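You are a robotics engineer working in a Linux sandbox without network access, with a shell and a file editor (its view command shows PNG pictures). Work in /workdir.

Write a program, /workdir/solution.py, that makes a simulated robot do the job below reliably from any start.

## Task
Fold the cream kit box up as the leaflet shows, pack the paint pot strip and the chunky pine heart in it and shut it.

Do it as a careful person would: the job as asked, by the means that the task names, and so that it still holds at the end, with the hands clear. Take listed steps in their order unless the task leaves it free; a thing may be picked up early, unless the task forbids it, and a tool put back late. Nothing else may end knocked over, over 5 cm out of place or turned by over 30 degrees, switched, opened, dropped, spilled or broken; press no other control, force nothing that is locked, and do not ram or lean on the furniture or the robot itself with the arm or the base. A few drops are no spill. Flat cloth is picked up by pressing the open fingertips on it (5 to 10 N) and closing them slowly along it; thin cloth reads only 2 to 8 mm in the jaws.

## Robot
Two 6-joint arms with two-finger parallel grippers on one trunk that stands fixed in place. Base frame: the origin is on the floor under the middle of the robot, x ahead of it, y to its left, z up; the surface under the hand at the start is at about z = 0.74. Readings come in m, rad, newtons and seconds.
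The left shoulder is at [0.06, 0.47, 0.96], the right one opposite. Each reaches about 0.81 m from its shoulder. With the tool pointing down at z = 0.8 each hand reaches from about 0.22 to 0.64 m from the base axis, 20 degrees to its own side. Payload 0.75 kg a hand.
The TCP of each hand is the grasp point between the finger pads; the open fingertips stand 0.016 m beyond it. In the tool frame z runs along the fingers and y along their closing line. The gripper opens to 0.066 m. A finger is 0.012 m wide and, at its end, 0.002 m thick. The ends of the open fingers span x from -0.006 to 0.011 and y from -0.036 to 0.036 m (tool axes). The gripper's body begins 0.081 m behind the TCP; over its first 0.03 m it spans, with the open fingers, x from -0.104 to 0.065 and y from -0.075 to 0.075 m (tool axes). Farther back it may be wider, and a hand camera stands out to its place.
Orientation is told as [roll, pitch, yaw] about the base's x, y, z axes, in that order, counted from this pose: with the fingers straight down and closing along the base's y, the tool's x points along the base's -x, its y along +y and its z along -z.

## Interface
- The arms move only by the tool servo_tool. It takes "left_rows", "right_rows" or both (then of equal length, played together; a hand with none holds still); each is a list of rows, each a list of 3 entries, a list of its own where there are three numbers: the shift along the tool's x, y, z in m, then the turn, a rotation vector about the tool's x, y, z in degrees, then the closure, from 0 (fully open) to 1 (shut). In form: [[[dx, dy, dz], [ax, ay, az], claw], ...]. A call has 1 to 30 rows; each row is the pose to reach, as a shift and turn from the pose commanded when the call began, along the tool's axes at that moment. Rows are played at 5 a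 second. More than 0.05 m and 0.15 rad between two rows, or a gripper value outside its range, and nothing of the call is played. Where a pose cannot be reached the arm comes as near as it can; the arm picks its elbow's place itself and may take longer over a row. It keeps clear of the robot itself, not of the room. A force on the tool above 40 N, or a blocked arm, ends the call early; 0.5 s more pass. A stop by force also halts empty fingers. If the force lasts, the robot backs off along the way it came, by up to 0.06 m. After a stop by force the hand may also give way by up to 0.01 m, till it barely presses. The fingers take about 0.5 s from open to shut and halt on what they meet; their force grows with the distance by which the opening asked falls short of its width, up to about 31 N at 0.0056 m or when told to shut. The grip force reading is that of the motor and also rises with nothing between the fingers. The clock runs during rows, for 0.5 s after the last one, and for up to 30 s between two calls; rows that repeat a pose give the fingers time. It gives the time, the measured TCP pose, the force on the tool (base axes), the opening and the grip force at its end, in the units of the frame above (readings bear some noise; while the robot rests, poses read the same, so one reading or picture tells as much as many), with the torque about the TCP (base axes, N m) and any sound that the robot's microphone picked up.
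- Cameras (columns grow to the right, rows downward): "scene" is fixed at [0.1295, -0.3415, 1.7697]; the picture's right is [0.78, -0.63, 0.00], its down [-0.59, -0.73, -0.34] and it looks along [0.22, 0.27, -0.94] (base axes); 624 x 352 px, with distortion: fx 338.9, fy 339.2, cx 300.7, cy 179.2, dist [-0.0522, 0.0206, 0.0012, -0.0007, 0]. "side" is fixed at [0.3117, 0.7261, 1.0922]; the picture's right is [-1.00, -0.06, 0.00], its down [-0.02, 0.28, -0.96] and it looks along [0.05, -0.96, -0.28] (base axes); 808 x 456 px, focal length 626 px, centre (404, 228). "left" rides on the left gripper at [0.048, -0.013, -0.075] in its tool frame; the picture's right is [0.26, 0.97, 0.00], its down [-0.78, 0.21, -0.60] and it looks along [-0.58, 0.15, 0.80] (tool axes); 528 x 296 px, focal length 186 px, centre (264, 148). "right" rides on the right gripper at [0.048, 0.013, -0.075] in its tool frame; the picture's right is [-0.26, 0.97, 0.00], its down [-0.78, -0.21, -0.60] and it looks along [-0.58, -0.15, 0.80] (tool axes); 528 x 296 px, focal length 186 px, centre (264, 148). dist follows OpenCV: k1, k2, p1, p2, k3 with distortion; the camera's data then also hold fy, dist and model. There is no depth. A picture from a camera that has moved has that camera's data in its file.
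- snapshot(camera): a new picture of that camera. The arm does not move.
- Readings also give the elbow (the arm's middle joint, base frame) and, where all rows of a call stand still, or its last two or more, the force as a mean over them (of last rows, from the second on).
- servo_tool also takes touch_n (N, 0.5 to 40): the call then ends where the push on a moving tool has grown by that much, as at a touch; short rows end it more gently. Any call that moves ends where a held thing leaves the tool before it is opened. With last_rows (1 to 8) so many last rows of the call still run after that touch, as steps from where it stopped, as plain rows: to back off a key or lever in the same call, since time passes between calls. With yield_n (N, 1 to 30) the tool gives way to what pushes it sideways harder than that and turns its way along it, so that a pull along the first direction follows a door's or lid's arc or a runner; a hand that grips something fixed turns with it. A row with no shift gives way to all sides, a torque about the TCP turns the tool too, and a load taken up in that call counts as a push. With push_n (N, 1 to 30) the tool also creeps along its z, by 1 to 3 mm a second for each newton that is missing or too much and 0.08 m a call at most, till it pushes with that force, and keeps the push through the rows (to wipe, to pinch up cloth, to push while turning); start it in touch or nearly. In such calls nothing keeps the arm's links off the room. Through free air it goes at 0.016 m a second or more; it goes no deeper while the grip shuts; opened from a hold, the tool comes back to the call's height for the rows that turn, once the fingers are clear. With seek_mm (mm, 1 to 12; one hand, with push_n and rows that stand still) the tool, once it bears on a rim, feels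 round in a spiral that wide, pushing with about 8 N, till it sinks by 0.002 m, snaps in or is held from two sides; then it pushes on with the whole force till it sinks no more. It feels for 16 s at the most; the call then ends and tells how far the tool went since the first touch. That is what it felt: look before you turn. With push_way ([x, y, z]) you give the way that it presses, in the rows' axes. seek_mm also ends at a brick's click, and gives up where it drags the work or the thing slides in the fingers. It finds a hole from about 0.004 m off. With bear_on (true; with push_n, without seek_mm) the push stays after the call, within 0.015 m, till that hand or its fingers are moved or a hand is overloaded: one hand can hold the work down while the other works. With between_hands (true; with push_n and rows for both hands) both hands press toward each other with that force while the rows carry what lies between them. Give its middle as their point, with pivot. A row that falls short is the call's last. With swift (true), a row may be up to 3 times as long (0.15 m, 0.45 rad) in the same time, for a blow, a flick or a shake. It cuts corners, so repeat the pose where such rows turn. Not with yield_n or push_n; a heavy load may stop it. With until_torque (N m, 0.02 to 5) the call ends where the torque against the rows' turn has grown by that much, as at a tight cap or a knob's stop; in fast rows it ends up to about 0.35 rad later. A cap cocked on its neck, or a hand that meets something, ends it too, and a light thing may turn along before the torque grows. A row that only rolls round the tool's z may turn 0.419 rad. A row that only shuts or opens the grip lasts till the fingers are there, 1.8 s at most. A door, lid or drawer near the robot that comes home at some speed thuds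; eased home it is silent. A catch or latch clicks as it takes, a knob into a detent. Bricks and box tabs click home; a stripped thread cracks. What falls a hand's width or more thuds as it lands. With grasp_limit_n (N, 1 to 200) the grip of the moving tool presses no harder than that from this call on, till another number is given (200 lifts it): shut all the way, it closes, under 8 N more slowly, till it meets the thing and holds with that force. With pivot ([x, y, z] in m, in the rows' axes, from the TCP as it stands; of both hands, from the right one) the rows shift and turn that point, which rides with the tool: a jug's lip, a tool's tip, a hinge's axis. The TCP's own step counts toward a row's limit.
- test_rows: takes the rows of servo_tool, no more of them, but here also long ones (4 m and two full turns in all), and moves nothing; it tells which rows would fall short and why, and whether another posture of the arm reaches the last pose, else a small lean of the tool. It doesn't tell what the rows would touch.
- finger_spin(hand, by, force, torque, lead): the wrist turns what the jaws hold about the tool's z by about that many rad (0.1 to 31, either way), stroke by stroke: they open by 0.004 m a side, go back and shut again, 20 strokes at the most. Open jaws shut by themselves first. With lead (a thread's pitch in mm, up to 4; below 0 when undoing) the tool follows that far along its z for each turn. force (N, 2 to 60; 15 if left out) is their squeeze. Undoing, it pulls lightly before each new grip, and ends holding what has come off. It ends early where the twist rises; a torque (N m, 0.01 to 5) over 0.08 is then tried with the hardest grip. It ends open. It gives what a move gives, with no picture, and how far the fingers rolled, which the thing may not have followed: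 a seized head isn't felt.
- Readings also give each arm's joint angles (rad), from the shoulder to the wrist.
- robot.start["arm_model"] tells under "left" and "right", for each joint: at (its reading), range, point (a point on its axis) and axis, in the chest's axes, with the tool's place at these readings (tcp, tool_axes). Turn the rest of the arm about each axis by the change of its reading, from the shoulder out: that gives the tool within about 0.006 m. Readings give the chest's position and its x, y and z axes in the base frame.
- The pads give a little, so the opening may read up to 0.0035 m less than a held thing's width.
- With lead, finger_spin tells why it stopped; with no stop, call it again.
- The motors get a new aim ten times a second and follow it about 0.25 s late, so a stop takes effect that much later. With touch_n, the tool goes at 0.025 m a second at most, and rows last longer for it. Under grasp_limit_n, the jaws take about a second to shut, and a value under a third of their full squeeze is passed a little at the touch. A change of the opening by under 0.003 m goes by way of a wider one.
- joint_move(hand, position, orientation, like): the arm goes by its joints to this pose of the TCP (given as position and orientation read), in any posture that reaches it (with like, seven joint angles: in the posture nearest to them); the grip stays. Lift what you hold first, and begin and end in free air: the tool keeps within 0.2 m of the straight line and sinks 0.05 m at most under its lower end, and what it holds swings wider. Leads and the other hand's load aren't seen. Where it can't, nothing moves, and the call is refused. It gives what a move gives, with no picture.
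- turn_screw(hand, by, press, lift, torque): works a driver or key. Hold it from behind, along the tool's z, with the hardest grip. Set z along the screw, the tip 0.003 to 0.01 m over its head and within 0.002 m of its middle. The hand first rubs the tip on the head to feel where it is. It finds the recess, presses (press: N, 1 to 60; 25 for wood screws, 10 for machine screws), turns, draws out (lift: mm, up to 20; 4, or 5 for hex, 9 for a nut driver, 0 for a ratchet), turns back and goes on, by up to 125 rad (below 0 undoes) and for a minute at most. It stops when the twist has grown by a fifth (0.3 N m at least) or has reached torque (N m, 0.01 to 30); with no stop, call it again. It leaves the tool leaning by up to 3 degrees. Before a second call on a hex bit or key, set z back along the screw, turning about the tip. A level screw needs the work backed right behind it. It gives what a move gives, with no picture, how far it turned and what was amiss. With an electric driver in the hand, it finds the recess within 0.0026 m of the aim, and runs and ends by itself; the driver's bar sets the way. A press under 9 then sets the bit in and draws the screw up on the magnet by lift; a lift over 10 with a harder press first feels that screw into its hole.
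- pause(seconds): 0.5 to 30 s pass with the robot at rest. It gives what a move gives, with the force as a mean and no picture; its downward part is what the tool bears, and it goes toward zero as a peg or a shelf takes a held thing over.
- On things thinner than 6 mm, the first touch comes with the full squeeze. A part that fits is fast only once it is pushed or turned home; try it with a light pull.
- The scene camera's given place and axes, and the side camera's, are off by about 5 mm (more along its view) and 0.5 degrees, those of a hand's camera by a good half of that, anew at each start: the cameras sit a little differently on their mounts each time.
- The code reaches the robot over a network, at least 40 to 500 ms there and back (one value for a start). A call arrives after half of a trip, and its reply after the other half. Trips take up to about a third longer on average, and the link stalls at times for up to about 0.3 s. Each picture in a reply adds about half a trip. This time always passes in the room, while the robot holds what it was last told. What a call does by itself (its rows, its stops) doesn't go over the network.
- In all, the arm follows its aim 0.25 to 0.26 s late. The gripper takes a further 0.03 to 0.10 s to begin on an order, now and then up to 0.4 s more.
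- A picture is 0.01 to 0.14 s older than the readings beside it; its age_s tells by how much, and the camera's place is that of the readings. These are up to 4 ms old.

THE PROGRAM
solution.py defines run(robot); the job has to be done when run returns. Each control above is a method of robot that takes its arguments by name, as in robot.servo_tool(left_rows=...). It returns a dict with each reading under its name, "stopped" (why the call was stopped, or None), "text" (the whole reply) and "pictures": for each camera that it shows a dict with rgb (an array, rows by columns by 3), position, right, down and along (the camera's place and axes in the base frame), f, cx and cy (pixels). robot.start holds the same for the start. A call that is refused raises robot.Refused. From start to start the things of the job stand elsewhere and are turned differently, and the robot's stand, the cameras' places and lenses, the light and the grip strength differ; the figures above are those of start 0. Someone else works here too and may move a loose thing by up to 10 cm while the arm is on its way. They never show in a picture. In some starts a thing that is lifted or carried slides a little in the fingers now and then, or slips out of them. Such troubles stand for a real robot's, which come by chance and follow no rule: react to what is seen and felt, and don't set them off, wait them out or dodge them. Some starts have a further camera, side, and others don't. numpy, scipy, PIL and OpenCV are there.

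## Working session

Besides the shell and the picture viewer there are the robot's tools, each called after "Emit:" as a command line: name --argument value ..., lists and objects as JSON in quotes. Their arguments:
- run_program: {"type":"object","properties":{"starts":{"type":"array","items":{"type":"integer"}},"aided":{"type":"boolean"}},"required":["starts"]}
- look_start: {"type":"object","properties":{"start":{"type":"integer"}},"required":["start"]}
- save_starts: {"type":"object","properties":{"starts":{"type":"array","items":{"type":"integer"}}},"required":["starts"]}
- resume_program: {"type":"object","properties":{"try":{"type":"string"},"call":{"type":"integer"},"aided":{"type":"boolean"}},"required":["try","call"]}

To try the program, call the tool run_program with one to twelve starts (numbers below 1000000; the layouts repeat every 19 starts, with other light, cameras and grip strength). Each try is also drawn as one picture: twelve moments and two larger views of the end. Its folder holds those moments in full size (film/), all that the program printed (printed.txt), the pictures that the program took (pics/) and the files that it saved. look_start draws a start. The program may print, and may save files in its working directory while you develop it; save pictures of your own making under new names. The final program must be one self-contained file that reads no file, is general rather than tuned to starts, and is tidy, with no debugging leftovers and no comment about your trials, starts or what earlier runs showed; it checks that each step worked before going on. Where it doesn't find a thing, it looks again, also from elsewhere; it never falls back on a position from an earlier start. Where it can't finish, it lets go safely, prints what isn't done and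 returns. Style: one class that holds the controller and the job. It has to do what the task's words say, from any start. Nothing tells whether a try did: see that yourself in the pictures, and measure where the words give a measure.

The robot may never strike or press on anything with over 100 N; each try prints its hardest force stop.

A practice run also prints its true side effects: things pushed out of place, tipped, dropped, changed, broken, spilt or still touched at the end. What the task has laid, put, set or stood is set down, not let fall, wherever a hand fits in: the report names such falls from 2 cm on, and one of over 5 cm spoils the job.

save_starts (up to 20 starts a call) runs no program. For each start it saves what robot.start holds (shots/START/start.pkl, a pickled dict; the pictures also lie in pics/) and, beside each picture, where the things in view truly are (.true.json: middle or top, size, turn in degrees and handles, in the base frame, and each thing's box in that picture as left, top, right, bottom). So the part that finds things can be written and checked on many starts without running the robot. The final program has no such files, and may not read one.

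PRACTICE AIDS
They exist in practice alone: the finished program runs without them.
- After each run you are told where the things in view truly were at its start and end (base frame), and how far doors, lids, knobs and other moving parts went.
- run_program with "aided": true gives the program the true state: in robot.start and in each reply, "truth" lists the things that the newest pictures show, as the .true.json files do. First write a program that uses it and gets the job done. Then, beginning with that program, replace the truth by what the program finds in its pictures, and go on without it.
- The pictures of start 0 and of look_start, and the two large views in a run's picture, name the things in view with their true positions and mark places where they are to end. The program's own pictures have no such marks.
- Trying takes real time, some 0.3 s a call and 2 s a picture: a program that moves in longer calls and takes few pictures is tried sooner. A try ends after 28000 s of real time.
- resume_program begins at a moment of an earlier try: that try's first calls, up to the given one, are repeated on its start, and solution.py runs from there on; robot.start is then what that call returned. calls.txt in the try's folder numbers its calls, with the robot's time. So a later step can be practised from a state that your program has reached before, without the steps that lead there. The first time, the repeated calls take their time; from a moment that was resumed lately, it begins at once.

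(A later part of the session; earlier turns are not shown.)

```bash
cd /workdir && cat src/a_head.py src/b_motion.py
```

```text
"""Folds the cream kit box as its leaflet shows, packs the paint pot strip and the pine heart in it and shuts it."""
import re
from types import SimpleNamespace

import cv2
import numpy as np
from scipy.spatial.transform import Rotation

X, Y, Z = np.eye(3)
HANDS = ("left", "right")
SIDE = {"left": 1, "right": -1}
OTHER = {"left": "right", "right": "left"}
TABLE = 0.74
CARD = 0.002
TABLE_FRICTION = 0.5

JOINTS = [0, 1, 3, 4, 5, 6]
DOWN = np.diag([-1.0, 1.0, -1.0])
TIP = np.array([0.003, 0, 0.0175])
SLACK = np.zeros(6)
# Of each joint: its play, and how far it gives per N m under a load on the tool and under the arm's own weight.
PLAY = np.radians([0.14, 0.8, 0.48, 0.1, 0.22, 0.2])
GIVE = np.radians([0.85, 0.25, 0.22, 0.6, 0.4, 1.2])
SAG = np.radians(0.128)
# How far an arm's readings may be off: six joints, its stand, and the shift and turn of the camera on its mount.
DOUBT = np.r_[np.radians([1, 1, 1, 2, 3, 5]), [0.004] * 3, [0.003] * 3, [0.005] * 3]
# In the tool frame: an open finger's outline (up its ridge, across its end, down its pad) and the corners of the gripper's body.
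FINGER = np.array([[12.27, 42.02, -4], [8.38, 32.78, 16], [-1.63, 32.64, 16], [-8.19, 34.28, -4]]) / 1000
BODY = np.array([[x, y, z] for x in (-0.104, 0.065) for y in (-0.075, 0.075) for z in (-0.081, -0.111)])
# Poses that turn every joint while the camera sees the blank: spin, lean, pitch, x, y toward the own side, height.
SIGHTS = [(0, 0, -20, 0.30, 0, 0.16), (60, 20, 0, 0.34, 0.02, 0.12), (95, 0, 20, 0.38, 0.10, 0.10), (105, 25, 0, 0.35, 0.03, 0.11),
          (-60, 10, 0, 0.31, 0.12, 0.12), (-90, 30, -10, 0.33, 0, 0.09), (0, 30, 10, 0.33, 0, 0.09)]
SIGHTS_ACROSS = [(30, 45, 0, 0.3, 0, 0.12), (0, 40, -10, 0.3, 0, 0.12), (-75, 0, -15, 0.3, 0, 0.14), (-90, 30, -10, 0.33, 0, 0.09),
                 (-100, 0, 15, 0.38, 0, 0.12)]

# The blank in mm (x to the box's right, y toward its lid). Of each panel: its parent, a point of its crease, the way
# from the crease into the panel, and its outline (the right half of those in the middle).
MIDDLE = {
    "floor": (None, (0, 0), (0, 1), [(76.2, -80.6), (76.2, 80.6)]),
    "front": ("floor", (0, -80.6), (0, -1), [(76, -80.6), (76, -133)]),
    "ridge": ("front", (0, -133), (0, -1), [(76, -133), (73, -138.9)]),
    "inner": ("ridge", (0, -138.9), (0, -1), [(73.2, -138.9), (70.7, -191), (61, -191), (61, -193), (25, -193), (25, -191)]),
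    "back": ("floor", (0, 80.6), (0, 1), [(76, 80.6), (76, 133.1)]),
    "lid": ("back", (0, 133.1), (0, 1), [(76, 133.1), (72, 138), (72, 279), (72, 286.2)]),
    "flap": ("lid", (0, 286.2), (0, 1), [(67.5, 286.2), (56.5, 330)])}
PAIRED = {
    "side": ("floor", (76.2, 0), (1, 0), [(76.2, -77.4), (129, -77.4), (129, 77.4), (76.2, 77.4)]),
    "front ear": ("side", (103, -77.7), (0, -1), [(78, -77.7), (78, -136.1), (117.8, -136.1), (127.5, -116.6), (127.5, -77.7)]),
    "back ear": ("side", (103, 77.7), (0, 1), [(78, 77.7), (78, 136.1), (117.8, 136.1), (127.5, 116.6), (127.5, 77.7)]),
    "wing": ("lid", (72, 210), (1, 0), [(72, 138), (84, 141), (100, 156), (110.6, 173), (117.3, 189), (117.3, 262.3), (72, 279.4)])}
# From the crease to the free edge, of the panels that are picked up off the table.
LENGTH = {"left side": 52.8, "right side": 52.8, "inner": 52.1, "flap": 43.8}
# Where the box is worked on (x, y, yaw): within reach of both hands, off the robot's stand and the back of the table.
FAR_SIDE_PLACE = (0.318, -0.03, 179)
NEAR_SIDE_PLACE = (0.372, -0.03, 178)
WORK_PLACE = (0.35, -0.015, 180)
# The table is kept clear for that up to this x and y; the things to pack wait beside it, where there is room.
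WORK_ROOM = (0.5, 0.22)
PARKING = (0.3, 0.32)


def sind(degrees):
    return np.sin(np.radians(degrees))


def cosd(degrees):
    return np.cos(np.radians(degrees))


def unit(v):
    return np.asarray(v, float) / np.linalg.norm(v)


def turn(w):
    """The rotation matrix of a rotation vector."""
    return cv2.Rodrigues(np.asarray(w, float))[0]


def about(axis, degrees):
    return turn(unit(axis) * np.radians(degrees))


def rotvec(R):
    return Rotation.from_matrix(R).as_rotvec()


def facing(hand, spin=0, lean=0, pitch=0):
    """Tool axes: spun so that the camera is toward the other hand at 90, the wrist leaning to its own side and back."""
    return about(Y, -pitch) @ about(X, -SIDE[hand] * lean) @ about(Z, SIDE[hand] * spin) @ DOWN


def overbend(rest):
    """How far a hand has to bend a crease for it to spring back to this angle."""
    return 14 + rest / 0.6


def drawing():
    """Every panel of the blank in metres, with points along its edges and their outward normals."""
    listed = {name: (parent, at, way, half + [(-x, y) for x, y in half[::-1]], 1) for name, (parent, at, way, half) in MIDDLE.items()}
    for name, (parent, at, way, outline) in PAIRED.items():
        for side, sign in (("right", 1), ("left", -1)):
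            listed[f"{side} {name}"] = parent if parent in MIDDLE else f"{side} {parent}", at, way, outline, sign
    panels = {}
    for name, (parent, at, way, outline, sign) in listed.items():
        corners = np.array([(sign * x, y, 0) for x, y in outline]) / 1000
        way = np.array([sign * way[0], way[1], 0.0])
        winding = np.sign(cv2.contourArea(np.float32(corners[:, :2] * 1000), True))
        edge = [(a + unit(b - a) * t, winding * np.cross(unit(b - a), Z)) for a, b in zip(corners, np.roll(corners, -1, 0))
                for t in np.arange(0.003, np.linalg.norm(b - a) - 0.0025, 0.004)]
        panels[name] = SimpleNamespace(parent=parent, at=np.array([sign * at[0], at[1], 0]) / 1000, way=way, axis=np.cross(way, Z),
                                       corners=corners, points=np.array(edge)[:, 0], normals=np.array(edge)[:, 1])
    return panels


PANELS = drawing()


def frames(box):
    """The turn and shift that take each panel from the flat drawing to the base frame."""
    placed = {"floor": (turn(Z * np.radians(box["yaw"])), np.array([box["x"], box["y"], TABLE + CARD / 2]))}
    for name, panel in PANELS.items():
        if panel.parent:
            R, t = placed[panel.parent]
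            folded = R @ turn(panel.axis * np.radians(box[name]))
            placed[name] = folded, t + (R - folded) @ panel.at
    return placed


def flat_blank(x, y, yaw):
    return {"x": x, "y": y, "yaw": yaw, **{name: 0.0 for name, panel in PANELS.items() if panel.parent}}


def blank_rim():
    """Points on the upper side of the flat blank's cut edges, and their outward normals."""
    points, normals = [np.vstack([getattr(panel, key) for panel in PANELS.values()]) for key in ("points", "normals")]
    free = [all(cv2.pointPolygonTest(np.float32(panel.corners[:, :2]), (float(x), float(y)), False) < 0 for panel in PANELS.values())
            for x, y, _ in points + 0.004 * normals]
    return points[free] + Z * CARD / 2, normals[free]


RIM, RIM_NORMALS = blank_rim()


def arc(x, y, radius, first, last, bright=-1):
    """Points on an arc in mm, each with the way toward its brighter side: inward, or outward with bright 1."""
    way = np.array([(cosd(angle), sind(angle)) for angle in np.linspace(first, last, 16)])
    return np.c_[[x, y] + radius * way, bright * way]


def heart_outline():
    lobe = arc(13.8, 10, 15, -43, 150)
    half = np.vstack([lobe, np.linspace(np.r_[1.5, -23.5, lobe[0, 2:]], lobe[0], 10, endpoint=False)])
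    return np.vstack([half, half * [-1, 1, -1, 1]])


# Of each thing, in mm: the edges of its top, its height, the mix of colours in which they show best, the grips on it
# (x, y, heading of the closing line, how awkward that is), its width in them, and its place in the box.
THINGS = {
    "paint pot strip": SimpleNamespace(
        edges=np.vstack([arc(x, 0, radius, 0, 337.5, bright) for x in (-42, -14, 14, 42) for radius, bright in ((13, -1), (9.3, 1))]),
        height=24, colours=(0.3, 0.3, 0.4), wooden=False, width=25, packed=(0, 30, 90),
        grips=[(x, 0, 90 + by, abs(by) + abs(x)) for x in (0, -28, 28, -42, 42) for by in (0, -15, 15, -30, 30)]),
    "pine heart": SimpleNamespace(
        edges=heart_outline(), height=20, colours=(1, 0, 0), wooden=True, width=49, packed=(0, -22, 0),
        grips=[(-7, 2.9, -46.2, 0), (7, 2.9, 46.2, 0)])}


def view_of(picture):
    """A picture's colours as logarithms, with its lens and the place and axes of its camera."""
    axes = Rotation.from_matrix(np.array([picture["right"], picture["down"], picture["along"]]).T).as_matrix()
    return SimpleNamespace(lens=picture, log=np.log(picture["rgb"].astype(np.float32) + 8), at=np.array(picture["position"]), axes=axes)


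def project(view, points, nudge=np.zeros(6)):
    """The pixels of these points, with the camera shifted and turned by the nudge."""
    seen = (points - view.at - nudge[:3]) @ (turn(nudge[3:]) @ view.axes)
    depth = np.where(seen[..., 2] > 0.01, seen[..., 2], 1e-4)
    x, y = np.clip(seen[..., 0] / depth, -2.5, 2.5), np.clip(seen[..., 1] / depth, -2.5, 2.5)
    lens = view.lens
    k1, k2, p1, p2, k3 = lens.get("dist", np.zeros(5))
    r = x * x + y * y
    swell = 1 + r * (k1 + r * (k2 + r * k3))
    x, y = x * swell + 2 * p1 * x * y + p2 * (r + 2 * x * x), y * swell + p1 * (r + 2 * y * y) + 2 * p2 * x * y
    return np.stack([lens["cx"] + lens["f"] * x, lens["cy"] + lens.get("fy", lens["f"]) * y], -1) - 0.5


def sample(image, pixels, beyond=2):
    pixels = np.float32(pixels)
    return cv2.remap(image, pixels[..., 0], pixels[..., 1], cv2.INTER_LINEAR, borderValue=(beyond,) * 3)


def level_grid(xs, ys, z):
    return np.stack(np.broadcast_arrays(xs, ys[:, None], z), -1)


def wood_in(view):
    """Tells for each pixel whether it has the colour of the table."""
    log = cv2.GaussianBlur(view.log, (0, 0), 1)
    light, pale = log.mean(2), log[..., 2] - log[..., 0]
    pale = pale - np.percentile(pale[light >= min(np.log(90), np.median(light))], 12)
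    return np.float32((light > np.log(60)) & (pale > -0.3) & (pale < 0.27))


def slopes_of(function, at, step):
    value = function(at)
    return value, np.array([function(at + by) - value for by in step * np.eye(len(at))]).T / step


class BoxPacker:
    """Moves the two soft arms, follows the box and the things through the hands' cameras, and does the job.

    A way is (place between the fingertips, tool axes, closure, wrench that the tool exerts); what is None or left
    out stays as it is. A step that goes wrong raises RuntimeError and is taken up again after a new look.
    """

    def __init__(self, robot):
        self.robot = robot
        self.now = dict(robot.start)
        self.arm = {}
        for hand in HANDS:
            model, chest = robot.start["arm_model"][hand], np.array(robot.start["chest position"])
            at = np.array(model["at"])[JOINTS]
            self.arm[hand] = SimpleNamespace(
                at=at, range=np.array(model["range"])[JOINTS], points=np.array(model["point"])[JOINTS] + chest,
                axes=[unit(model["axis"][joint]) for joint in JOINTS], tcp=np.array(model["tcp"]) + chest,
                tool=Rotation.from_matrix(np.array(model["tool_axes"]).T).as_matrix(), error=np.zeros(15), claw=0.0)
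            self.rest(hand, self.reading(hand), at)
        self.box = None
        self.lays, self.sights = [], []
        self.things, self.held = {}, None
        self.scene = self.close_view = None
        self.clicked = False
        self.random = np.random.default_rng(0)

    # ---- The arms ----

    def chain(self, hand, q):
        """The tool's place and axes, and a point and the axis of each joint, at these joint angles."""
        arm = self.arm[hand]
        R, t, points, axes = np.eye(3), np.zeros(3), [], []
        for point, axis, angle in zip(arm.points, arm.axes, q - arm.at):
            points.append(R @ point + t)
            axes.append(R @ axis)
            R = R @ turn(axis * angle)
            t = points[-1] - R @ point
        return R @ arm.tcp + t, R @ arm.tool, np.array(points), np.array(axes)

    def inverse(self, hand, p, R, q):
        """The joint angles near q that bring the tool to a pose, and by how much they miss it."""
        low, high = self.arm[hand].range.T
        for _ in range(40):
            at, tool, points, axes = self.chain(hand, q)
            miss = np.r_[p - at, 0.2 * rotvec(R @ tool.T)]
            if np.linalg.norm(miss) < 2e-5:
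                break
            J = np.hstack([np.cross(axes, at - points), 0.2 * axes]).T
            step = np.linalg.solve(J.T @ J + 2e-5 * np.eye(6), J.T @ miss)
            q = np.clip(q + step * min(1, 0.3 / np.abs(step).max()), low + 0.02, high - 0.02)
        return q, np.linalg.norm(miss)

    def sag(self, hand, q):
        """How far the arm's own weight bends each joint."""
        p, R, points, axes = self.chain(hand, q)
        loads = [(1, 0.8, 0.3 * points[1] + 0.7 * points[2]), (2, 0.35, (points[2] + points[3]) / 2),
                 (3, 0.4, (points[3] + points[4]) / 2), (5, 0.67, p - 0.118 * R[:, 2])]
        return SAG * sum((np.arange(6) <= link) * (np.cross(at - points, -9.81 * kg * Z) * axes).sum(1) for link, kg, at in loads)

    def reading(self, hand):
        return np.array(self.now[hand + "_position"]), Rotation.from_euler("xyz", self.now[hand + "_orientation"]).as_matrix() @ DOWN

    def joints(self, hand):
        return self.inverse(hand, *self.reading(hand), np.array(self.now[hand + "_joint angles"])[JOINTS])[0]

    def opening(self, hand):
        return 1000 * self.now[hand + "_opening"]

    def tip(self, hand, q=None):
        """The true place between the fingertips and the tool's axes, now or at these joint readings."""
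        error = self.arm[hand].error
        p, R = self.chain(hand, (self.joints(hand) if q is None else q) + error[:6])[:2]
        return p + R @ TIP + error[6:9], R

    def aimed(self, hand):
        return self.tip(hand, self.arm[hand].aim)

    def lag(self, hand):
        return self.tip(hand)[0] - self.aimed(hand)[0]

    def solve(self, hand, p, R, q):
        error = self.arm[hand].error
        q, miss = self.inverse(hand, p - R @ TIP - error[6:9], R, q + error[:6])
        return q - error[:6], miss

    def stand_room(self, hand, q):
        """How far the gripper's body is from where the robot keeps it off its own stand."""
        p, R = self.chain(hand, q)[:2]
        corners = p + BODY @ R.T
        return np.maximum(corners[:, 0] - 0.18, corners[:, 2] - 0.88).min()

    def posture(self, hand, ways):
        """The joint angles at the first of these poses from which the arm gets through all of them best, and the strain."""
        shoulder, (p, R) = self.arm[hand].points[0], ways[0][:2]
        waist = -SIDE[hand] * np.arctan2(p[1] - shoulder[1], p[0] - shoulder[0])
        found = []
        for roll in (-2, 0, 2):
            first, miss = self.solve(hand, p, R, np.array([waist, 0.4, 1.7, 0, 0.9, roll]))
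            if any(abs(first - other).max() < 0.1 for other, _ in found):
                continue
            q, strain = first, 0.3 * abs(first[3]) + 0.1 * abs(first[5])
            for way in ways:
                last, (q, miss) = q, self.solve(hand, *way[:2], q)
                strain += 1000 * miss + 0.1 * abs(q - last).max() + 10 * max(abs(q[5]) - 2.9, 0) + 300 * max(-self.stand_room(hand, q), 0)
            found.append((first, strain))
        return min(found, key=lambda pair: pair[1])

    def route(self, hand, ways, step=0.03, swing=0.1, pace=0.34):
        """Rows (joint angles, closure, wrench) along straight legs, at most so far, so much turned and shut a row."""
        arm = self.arm[hand]
        q, claw, load = arm.aim, arm.claw, arm.load
        p, R = self.aimed(hand)
        rows = []
        for way in ways:
            p1, R1, claw1, load1 = [old if new is None else new for new, old in zip((*way, None, None, None), (p, R, claw, load))]
            spin = rotvec(R.T @ R1)
            n = int(max(np.linalg.norm(p1 - p) / step, np.linalg.norm(spin) / swing, abs(claw1 - claw) / pace,
                        np.linalg.norm(load1 - load) / 8) + 0.999) or 1
            for t in np.arange(1, n + 1) / n:
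                q, miss = self.solve(hand, p + (p1 - p) * t, R @ turn(spin * t), q)
                if miss > 0.006:
                    raise RuntimeError(f"a pose is out of the {hand} arm's reach")
                rows.append((q, claw + (claw1 - claw) * t, load + (load1 - load) * t))
            p, R, claw, load = np.array(p1), R1, claw1, load1
        if claw != arm.claw and len(rows) > 1:
            # The fingers answer sooner than the arm, so they are told one row later.
            claws = [arm.claw] + [row[1] for row in rows]
            rows = [(q, claw, load) for (q, _, load), claw in zip(rows + rows[-1:], claws)]
        return rows

    def headroom(self, hand):
        """The height at which a hand passes over its part of the box."""
        if not self.box:
            return TABLE + 0.15
        placed = frames(self.box)
        corners = np.vstack([PANELS[name].corners @ R.T + t for name, (R, t) in placed.items()])
        R, t = placed["floor"]
        own = (corners - t) @ R[:, 1] * SIDE[hand] < 0.085
        return max(TABLE + 0.09, corners[own, 2].max() + 0.035)

    def travel(self, hand, ways):
        """Rows that take a hand up, across by its joints and down to the first of the poses, in a posture fit for all."""
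        (goal, axes, claw), (p, R), low = ways[0][:3], self.aimed(hand), self.headroom(hand)
        self.arm[hand].trim = 0.0
        rows = self.route(hand, [(np.r_[p[:2], max(p[2], low)], R, None, SLACK)], 0.04)
        over = np.r_[goal[:2], max(goal[2], low)]
        start, (end, miss) = rows[-1][0], self.solve(hand, over, axes, self.posture(hand, ways)[0])
        if miss > 0.02:
            raise RuntimeError(f"a place is out of the {hand} arm's reach")
        n = int(max(np.linalg.norm(over - p) / 0.04, abs(end - start).max() / 0.13, 2)) + 1
        for t in np.arange(1, n + 1) / n:
            q = start + (end - start) * t
            at, tool = self.tip(hand, q)
            if at[2] < low:
                q = self.solve(hand, np.r_[at[:2], low], tool, q)[0]
            rows.append((q, self.arm[hand].claw + (claw - self.arm[hand].claw) * t, SLACK))
        n = int((over[2] - goal[2]) / 0.025) + 1
        for t in np.arange(1, n + 1) / n:
            rows.append((self.solve(hand, over + (goal - over) * t, axes, rows[-1][0])[0], claw, SLACK))
        return rows

    def command(self, hand, q, claw, load):
        """The pose to ask for, so that the soft arm gets to q and pushes with the wrench there."""
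        arm = self.arm[hand]
        p, R, points, axes = self.chain(hand, q)
        bent = q + GIVE * (np.hstack([np.cross(axes, p + R @ TIP - points), axes]) @ load)
        arm.lead = np.clip(arm.lead + 4 * (bent - arm.bent), -PLAY, PLAY)
        arm.aim, arm.bent, arm.claw, arm.load = q, bent, claw, load
        p, R = self.chain(hand, bent + arm.lead - self.sag(hand, q))[:2]
        return p + arm.trim * Z, R, claw

    def rest(self, hand, pose, q):
        arm = self.arm[hand]
        arm.sent, arm.aim, arm.bent, arm.lead, arm.load, arm.trim = pose, q, q, np.zeros(6), SLACK, 0.0

    def call(self, name, **arguments):
        try:
            reply = getattr(self.robot, name)(**arguments)
        except self.robot.Refused as refusal:
            raise RuntimeError(f"{name} was refused: {refusal}")
        self.now.update(reply)
        self.clicked |= "click" in str(reply.get("heard"))
        return reply

    def play(self, routes, **options):
        """Plays the rows of one hand or of both together, in as many calls as they need."""
        last = {hand: (*self.arm[hand].sent, self.arm[hand].claw) for hand in routes}
        steps = [{hand: self.command(hand, *rows[min(i, len(rows) - 1)]) for hand, rows in routes.items()}
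                 for i in range(max(map(len, routes.values())))]
        while steps:
            sent, call = [], {}
            while steps and len(sent) < 30:
                legs = {hand: (steps[0][hand][0] - p, rotvec(R.T @ steps[0][hand][1])) for hand, (p, R, _) in last.items()}
                parts = int(max(max(np.linalg.norm(shift) / 0.049, np.linalg.norm(spin) / 0.148) for shift, spin in legs.values())) + 1
                last = steps.pop(0) if parts == 1 else {
                    hand: (p + legs[hand][0] / parts, R @ turn(legs[hand][1] / parts), claw + (steps[0][hand][2] - claw) / parts)
                    for hand, (p, R, claw) in last.items()}
                sent.append(last)
            for hand in routes:
                p0, R0 = self.arm[hand].sent
                call[hand + "_rows"] = [[(R0.T @ (p - p0)).tolist(), np.degrees(rotvec(R0.T @ R)).tolist(), float(np.clip(claw, 0, 1))]
                                        for p, R, claw in [step[hand] for step in sent]]
            reply = self.call("servo_tool", **call, **options)
            for hand in routes:
                self.arm[hand].sent = last[hand][:2]
            row = re.search(r"stopped in row (\d+)", reply["text"])
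            if row and "held thing" in reply["text"] and not self.held:
                # Card that springs out of the fingers stops both arms where they are; they take up their pushes and rows again.
                for hand, arm in self.arm.items():
                    arm.sent = self.borne(hand)
                for hand, arm in self.arm.items():
                    if hand not in routes and arm.load.any():
                        self.play({hand: [(arm.aim, arm.claw, arm.load)] * 2})
                steps = sent[int(row[1]) - 1:] + steps
                last = {hand: (*self.arm[hand].sent, steps[0][hand][2]) for hand in routes}
            elif reply["stopped"]:
                for hand in HANDS:
                    self.rest(hand, self.borne(hand), self.joints(hand))
                raise RuntimeError(f"the arm was stopped: {reply['stopped']}")
            elif any("out of reach" in key for key in reply):
                for hand in routes:
                    self.settle(hand)
                raise RuntimeError("the arm fell short of a pose")

    def borne(self, hand):
        """The pose to ask for, so that the arm just bears its own weight where it is."""
        q = self.joints(hand)
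        return self.chain(hand, q - self.sag(hand, q))[:2]

    def settle(self, hand):
        """Tells the arm to stay where it is, so that the commanded pose is known."""
        q, (p, R) = self.joints(hand), self.borne(hand)
        self.rest(hand, (p, R), q)
        self.call("joint_move", hand=hand, position=p.tolist(), like=np.insert(q, 2, 0).tolist(),
                  orientation=Rotation.from_matrix(R @ DOWN).as_euler("xyz").tolist())

    def wait(self, seconds):
        self.call("pause", seconds=seconds)

    def move(self, hand, *ways, step=0.03, swing=0.1, pace=0.34, **options):
        self.play({hand: self.route(hand, ways, step, swing, pace)}, **options)

    def go(self, hand, *ways):
        self.play({hand: self.travel(hand, ways)})

    def aside(self, *hands):
        self.play({hand: self.travel(hand, [(np.array([0.3, 0.4 * SIDE[hand], 0.98]), facing(hand, 20), 0)]) for hand in hands})

    def make_room(self, hand):
        if SIDE[hand] * self.aimed(OTHER[hand])[0][1] > -0.3:
            self.aside(OTHER[hand])

    def level(self, hand):
        """Makes up, till the hand travels on, for how far it hangs below its aim in free air."""
        self.arm[hand].trim += np.clip(-self.lag(hand)[2], -0.006, 0.006)

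    def press(self, hand, force):
        """From just above a surface, presses on it with this force and no more."""
        p, R = self.aimed(hand)
        self.move(hand, (p, R, None, np.r_[-4 * Z, 0, 0, 0]))
        p[2] = self.tip(hand)[0][2]
        self.move(hand, (p, R, None, np.r_[-force * Z, 0, 0, 0]))

    def hold_down(self, hand, at, R, claw, force):
        """Sets both fingertips on the card and presses."""
        at = at + Z * 0.005 * abs(R[2, 0])
        self.go(hand, (at + 0.03 * Z, R, claw))
        self.level(hand)
        self.move(hand, (at,), step=0.008)
        self.press(hand, force)

    def let_up(self, hand, by=0.04):
        p = self.aimed(hand)[0]
        self.move(hand, (p + 0.002 * Z, None, None, SLACK), (p + 0.012 * Z,), (p + by * Z,))
```

```bash
cd /workdir && cat src/d_things.py
```

```text
    # ---- The strip and the heart ----

    def match_thing(self, view, name, middle, reach, cell=0.002, yaws=np.arange(0, 360, 8)):
        """Lays a thing's edges over the table around a place; gives the best place (x, y, yaw) and how well they fit there."""
        thing, half = THINGS[name], int(0.06 / cell)
        xs, ys = [at + np.arange(-reach - 0.06, reach + 0.06, cell) for at in middle[:2]]
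        pixels = project(view, level_grid(xs, ys, TABLE + thing.height / 1000))
        colour = sample(view.log, pixels)
        shade = cv2.GaussianBlur(colour @ np.float32(thing.colours), (0, 0), 0.0016 / cell)
        slope = np.stack([cv2.Sobel(shade, -1, 1 - k, k) for k in (0, 1)], -1) / (8000 * cell)
        lit = cv2.erode(np.uint8(colour.max(-1) > np.log(60)), np.ones((5, 5)))
        slope *= lit[..., None] / np.sqrt((slope ** 2).sum(-1, keepdims=True) + 0.012 ** 2)
        slope -= 0.7 * cv2.GaussianBlur(slope, (0, 0), 0.008 / cell)
        weight = np.outer(abs(ys - middle[1]) <= reach, abs(xs - middle[0]) <= reach)
        for other in self.others(name):
            weight &= np.linalg.norm(level_grid(xs, ys, 0)[..., None, :2] - other[::4], axis=-1).min(-1) > 0.015
        if thing.wooden:
            weight = weight * cv2.blur(sample(wood_in(view), pixels, 0), (half // 2, half // 2)) ** 2
        found = []
        for yaw in yaws:
            R, shape = about(Z, yaw)[:2, :2], np.zeros((2 * half + 1, 2 * half + 1, 2), np.float32)
            columns, rows = np.rint(thing.edges[:, :2] @ R.T / (1000 * cell)).astype(int).T + half
            np.add.at(shape, (rows, columns), thing.edges[:, 2:] @ R.T / len(rows))
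            fit = weight * sum(cv2.filter2D(slope[..., k], -1, shape[..., k], borderType=cv2.BORDER_CONSTANT) for k in (0, 1))
            row, column = np.unravel_index(fit.argmax(), fit.shape)
            place = np.array([xs[column], ys[row], yaw])
            found.append((place, fit.max() + (0.6 * np.clip(self.relief(view, name, place), 0, 0.5) - 0.12) * thing.wooden))
        return max(found, key=lambda pair: pair[1])

    def relief(self, view, name, place):
        """How the shaded side of a thing stands out from its top and from the ground; that tells wood from the table's grain."""
        thing, outline = THINGS[name], self.outline(name, place)
        inward = thing.edges[:, 2:] @ about(Z, place[2])[:2, :2].T
        near = np.argsort(inward @ (view.at[:2] - place[:2]))[:16]
        top, side, foot = [sample(view.log, project(view, np.c_[(outline + by * inward)[near], np.full(16, TABLE + z / 1000)])[None]).mean(-1)
                           for by, z in ((0.004, thing.height), (0, 0.55 * thing.height), (-0.012, 0))]
        return min(np.median(top - side), 0.15 + abs(np.median(foot - side)))

    def spy(self, view, name, middle, reach):
        """The exact place of a thing in a close view, or None. It stands on table or card, unlike the leaflet's drawings."""
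        rough = self.match_thing(view, name, middle, reach)[0]
        place, fit = self.match_thing(view, name, rough, 0.006, 0.001, rough[2] + np.arange(-12, 13, 2))
        around = np.c_[place[:2] + arc(0, 0, 0.05, 0, 337.5)[:, :2], np.full(16, TABLE)]
        bare = sample(self.bare_in(view), project(view, around)[None], 0).mean()
        expected = name in self.things and np.linalg.norm((place - self.things[name])[:2]) < 0.025
        return place if fit > (0.5 if expected else 0.6) and bare > 0.45 else None

    def bare_in(self, view):
        """Tells for each pixel whether it shows the table or the box."""
        return np.maximum(wood_in(view), self.render(view, frames(self.box)) > 0)

    def by_tray(self, at, within):
        return self.box["front"] > 10 and np.linalg.norm(at[:2] - self.spot(0, 0)[:2]) < within

    def look_at(self, hand, at, distance):
        """Looks at a place on the table from the side of the hand's shoulder, or into the tray from above."""
        away = (np.r_[at[:2], 0] - self.arm[hand].points[0]) * [1, 1, 0]
        pitch = np.clip(130 * (np.linalg.norm(away) - 0.35), 0, 40)
        R = about(Z, np.degrees(np.arctan2(away[1], away[0]))) @ facing(hand, 0, 0, pitch)
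        p, R, _ = self.vantage(hand, np.r_[at[:2], TABLE], self.upright(hand) if self.by_tray(at, 0.1) else R, distance)
        p[0], p[2] = max(p[0], 0.27), max(p[2], self.headroom(hand))
        ways = [(p - back * unit(away), R, 0) for back in np.arange(0, 0.2, 0.04)]
        self.make_room(hand)
        self.go(hand, min(ways, key=lambda way: max(self.posture(hand, [way])[1], 5)))
        return self.look(hand)

    def hand_for(self, at):
        return "left" if np.linalg.norm(at[:2] - self.arm["left"].points[0, :2]) < 0.73 or at[1] > 0 else "right"

    def guesses(self, name):
        """Places where a thing may be: where it was seen last, then what wider views from several places show."""
        if name in self.things:
            yield self.things[name]
        self.aside(*HANDS)
        self.scene = self.snapshot("scene")
        yield self.match_thing(self.scene, name, (0.5, 0.12), 0.3)[0]
        for hand, x, y in (("left", 0.34, 0.15), ("left", 0.5, 0.2), ("left", 0.62, 0.1), ("right", 0.45, -0.1), ("left", 0.35, 0.35)):
            place, fit = self.match_thing(self.look_at(hand, np.array([x, y]), 0.33), name, (x, y), 0.25)
            if fit > 0.45:
                yield place

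    def find(self, name):
        """Finds a thing and has a close look at it."""
        for guess in self.guesses(name):
            for _ in range(3):
                self.close_view = self.look_at(self.hand_for(guess), guess, 0.22)
                place = self.spy(self.close_view, name, guess, 0.12)
                if place is None:
                    break
                if np.linalg.norm((place - guess)[:2]) < 0.025:
                    self.things[name] = place
                    return
                guess = place
        self.things.pop(name, None)
        raise RuntimeError(f"the {name} is nowhere to be seen")

    def outline(self, name, place):
        return THINGS[name].edges[:, :2] @ about(Z, place[2])[:2, :2].T / 1000 + place[:2]

    def others(self, name):
        return [self.outline(other, place) for other, place in self.things.items() if other != name]

    def clutter(self, name, views):
        """Gives a test of how many points aren't seen to be free: of the other thing, the tray's walls, and all that isn't table or box."""
        maps, (R, t) = [(view, self.bare_in(view)) for view in views], frames(self.box)["floor"]
        others = self.others(name)

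        def test(points, room):
            free = np.max([sample(image, project(view, points)[None], 0)[0] for view, image in maps], 0)
            if self.box["front"] > 10:
                free *= (abs(abs((points - t) @ R[:, :2]).max(1) - 0.08) > 0.02) | (points[:, 2] > TABLE + 0.06)
            near = [np.linalg.norm(points[:, None, :2] - other, axis=2).min() for other in others]
            return 1 - free.mean() + (min(near, default=1) < room)
        return test

    def holding(self, at, heading, tilt):
        """The pose in which the fingers, tilted about their closing line, hold something that stands at a place."""
        R = about(Z, heading - 90) @ about(Y, tilt) @ DOWN
        return np.r_[at[:2], TABLE + 0.013 + 0.005 * abs(sind(tilt))] + R[:, 2] * 0.007 / cosd(tilt), R

    def in_reach(self, hand, ways):
        shoulder = self.arm[hand].points[0]
        for p, R in ways:
            if np.linalg.norm((p - 0.2 * R[:, 2] - shoulder)[:2]) > 0.6 or (p + (BODY - TIP) @ R.T)[:, 2].min() < TABLE + 0.022:
                return False
        return self.posture(hand, ways)[1] < 1.5

    def grips(self, name, steepest):
        """The grips on a thing, the best first: the place held, heading and tilt, and where the thing's middle is from it."""
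        thing, place, found = THINGS[name], self.things[name], []
        clutter = self.clutter(name, [self.close_view, self.scene])
        feet = np.array([[x, sign * (thing.width / 2000 + y), 0] for x in (-0.008, 0.008) for y in (0.01, 0.02) for sign in (-1, 1)])
        for x, y, heading, awkward in thing.grips:
            at = place[:2] + about(Z, place[2])[:2, :2] @ [x / 1000, y / 1000]
            for flip in (0, 180):
                for tilt in range(-steepest, steepest + 1, 8):
                    p, R = self.holding(at, place[2] + heading + flip, tilt)
                    cost = abs(tilt) / 40 + awkward / 20 + 4 * clutter(p + feet @ R.T, 0.006) + 2 * clutter(p + (BODY - TIP) @ R.T, 0)
                    found.append((cost, SimpleNamespace(at=at, heading=place[2] + heading + flip, tilt=tilt, place=place)))
        return [grip for _, grip in sorted(found, key=lambda pair: pair[0])]

    def crosses(self, name, start, end):
        """Whether a thing, carried straight from one place to another, passes over the other thing."""
        line = np.linspace(start, end, 20)[:, None]
        return any(np.linalg.norm(line - other[::4], axis=2).min() < 0.045 for other in self.others(name))

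    def passage(self, name, grip, at, heading, floor):
        """The poses that carry a thing from its grip to a new place, as low as may be."""
        spin, poses, low = (heading - grip.heading + 180) % 360 - 180, [], 0.048 if self.crosses(name, grip.at, at) else 0.025
        for t in np.linspace(0, 1, 7):
            p, R = self.holding(grip.at + (at - grip.at) * t, grip.heading + spin * t, grip.tilt)
            poses.append((p + Z * (0.072 if self.by_tray(p, 0.22) else low), R))
        p, R = self.holding(at, heading, grip.tilt)
        return [self.holding(grip.at, grip.heading, grip.tilt)] + poses + [(p + Z * floor, R)]

    def plan(self, name, hands, targets, steepest, floor=0.0):
        """The first hand, grip and passage that bring a thing to one of the targets (place held, heading), or None."""
        grips = self.grips(name, steepest)
        for hand in hands:
            for grip in grips:
                p, R = self.holding(grip.at, grip.heading, grip.tilt)
                if self.in_reach(hand, [(p, R), (p + 0.04 * Z, R)]):
                    for at, heading in targets(grip):
                        poses = self.passage(name, grip, at, heading, floor)
                        if self.in_reach(hand, poses[-1:]) and self.in_reach(hand, poses):
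                            return hand, grip, poses
        return None

    def plan_packing(self, name, box):
        x, y, heading = THINGS[name].packed
        R, t = frames(box)["floor"]
        targets = [((t + R @ [x / 1000, y / 1000, 0])[:2], box["yaw"] + heading + flip) for flip in (0, 180)]
        return self.plan(name, ["left"], lambda grip: targets * int(np.linalg.norm(grip.at - grip.place[:2]) < 0.01), 24, CARD)

    def carried_to(self, grip, at, heading):
        """Where a thing ends whose grip is brought to this place and heading."""
        spin = heading - grip.heading
        return np.r_[at + about(Z, spin)[:2, :2] @ (grip.place[:2] - grip.at), grip.place[2] + spin]

    def in_the_way(self, name, place):
        return (self.outline(name, place) < WORK_ROOM).all(1).any()

    def plan_parking(self, name):
        """Plans to put a thing on bare table, if possible beside the work place and near the left arm."""
        beside = self.look_at("left", np.array(PARKING), 0.3)
        self.aside(*HANDS)
        self.scene = self.snapshot("scene")
        clutter = self.clutter(name, [self.scene, beside])
        ring = np.array([[cosd(angle), sind(angle)] for angle in range(0, 360, 60)])

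        def targets(grip):
            found = []
            for at in level_grid(np.arange(0.29, 0.52, 0.02), np.arange(-0.06, 0.43, 0.02), 0)[..., :2].reshape(-1, 2):
                for heading in range(0, 180, 45):
                    place = self.carried_to(grip, at, heading)
                    room = (self.outline(name, place)[::8, None] + 0.018 * ring).reshape(-1, 2)
                    cost = 20 * clutter(np.c_[room, np.full(len(room), TABLE)], 0.022)
                    if cost < 2:
                        cost += self.in_the_way(name, place) + 0.5 * self.crosses(name, grip.at, at)
                        found.append((cost + 4 * np.linalg.norm(at - PARKING), at, heading))
            return [(at, heading + flip) for _, at, heading in sorted(found, key=lambda each: each[0]) for flip in (0, 180)]
        return self.plan(name, HANDS, targets, 48)

    def carry(self, name, hand, grip, poses):
        """Picks a thing up, carries it through the poses and sets it down, unless it isn't seen and felt between the fingers."""
        thing, (p, R), (end, end_axes) = THINGS[name], poses[0], poses[-1]
        claw = max(1 - (thing.width + 26) / 66, 0)
        self.make_room(hand)
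        self.go(hand, (p + 0.02 * Z - 0.09 * R[:, 2], R, 0), *poses)
        place = self.spy(self.look(hand), name, grip.place, 0.02)
        if place is None or np.linalg.norm((place - grip.place)[:2]) > 0.012:
            return
        p = p + np.r_[(place - grip.place)[:2], 0]
        self.level(hand)
        self.move(hand, (p + 0.03 * Z, R, claw), step=0.015)
        if self.match_thing(self.look(hand), name, place, 0.008, 0.002, place[2:])[1] < 0.3:
            return
        self.move(hand, (p,), step=0.015)
        if self.lag(hand)[2] > 0.008:
            return
        self.move(hand, (p, R, 1), pace=0.15)
        try:
            if abs(self.opening(hand) - thing.width) > 9:
                return
            self.held = hand, p, R
            self.move(hand, (p + 0.012 * Z,), *poses[1:-1], (end + 0.012 * Z, end_axes), step=0.02)
            self.things[name] = self.carried_to(grip, end[:2], np.degrees(np.arctan2(end_axes[1, 1], end_axes[0, 1])))
            self.level(hand)
            self.move(hand, (end,), step=0.004)
            self.held = None
        finally:
            self.put_back()
            self.release(hand, 14)
            self.move(hand, (self.aimed(hand)[0] + 0.08 * Z,), step=0.02)

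    def put_back(self):
        """Sets a thing that is still in the fingers down where it was taken from."""
        if self.held:
            (hand, p, R), self.held = self.held, None
            if self.opening(hand) > 10:
                self.move(hand, (np.r_[self.aimed(hand)[0][:2], p[2] + 0.072], None, None, SLACK), (p + 0.072 * Z, R), (p + 0.012 * Z,))
                self.move(hand, (p,), step=0.004)

    def release(self, hand, by):
        """Opens the fingers by so many mm from where they are."""
        self.arm[hand].claw = np.clip(1 - (self.opening(hand) + 2) / 66, 0, 1)
        self.move(hand, (None, None, max(self.arm[hand].claw - by / 66, 0), SLACK), pace=0.07)

    def park(self):
        """Takes both things off the work place, to where the left hand can fetch them for the box."""
        self.scene = self.snapshot("scene")
        for name in THINGS:
            self.find(name)
        for name in sorted(THINGS, key=lambda name: -self.things[name][1]):
            for _ in range(6):
                self.find(name)
                if not self.in_the_way(name, self.things[name]) and self.plan_packing(name, flat_blank(*WORK_PLACE)):
                    break
                plan = self.plan_parking(name)
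                if not plan:
                    raise RuntimeError(f"there is no way to move the {name}")
                self.carry(name, *plan)
            else:
                raise RuntimeError(f"the {name} is still in the way")

    def packed(self, name):
        """Whether a thing lies on the box's floor, clear of where the wings and the flap go."""
        R, t = frames(self.box)["floor"]
        inside = (self.outline(name, self.things[name]) - t[:2]) @ R[:2, :2]
        return (abs(inside - [0, 0.005]) < [0.069, 0.074]).all()

    def pack(self):
        self.aside(*HANDS)
        self.scene = self.snapshot("scene")
        for name in THINGS:
            for _ in range(5):
                self.find(name)
                if self.packed(name):
                    break
                plan = self.plan_packing(name, self.box) or self.plan_parking(name)
                if not plan:
                    raise RuntimeError(f"there is no way to pack the {name}")
                self.carry(name, *plan)
            else:
                raise RuntimeError(f"the {name} is not in the box")
```

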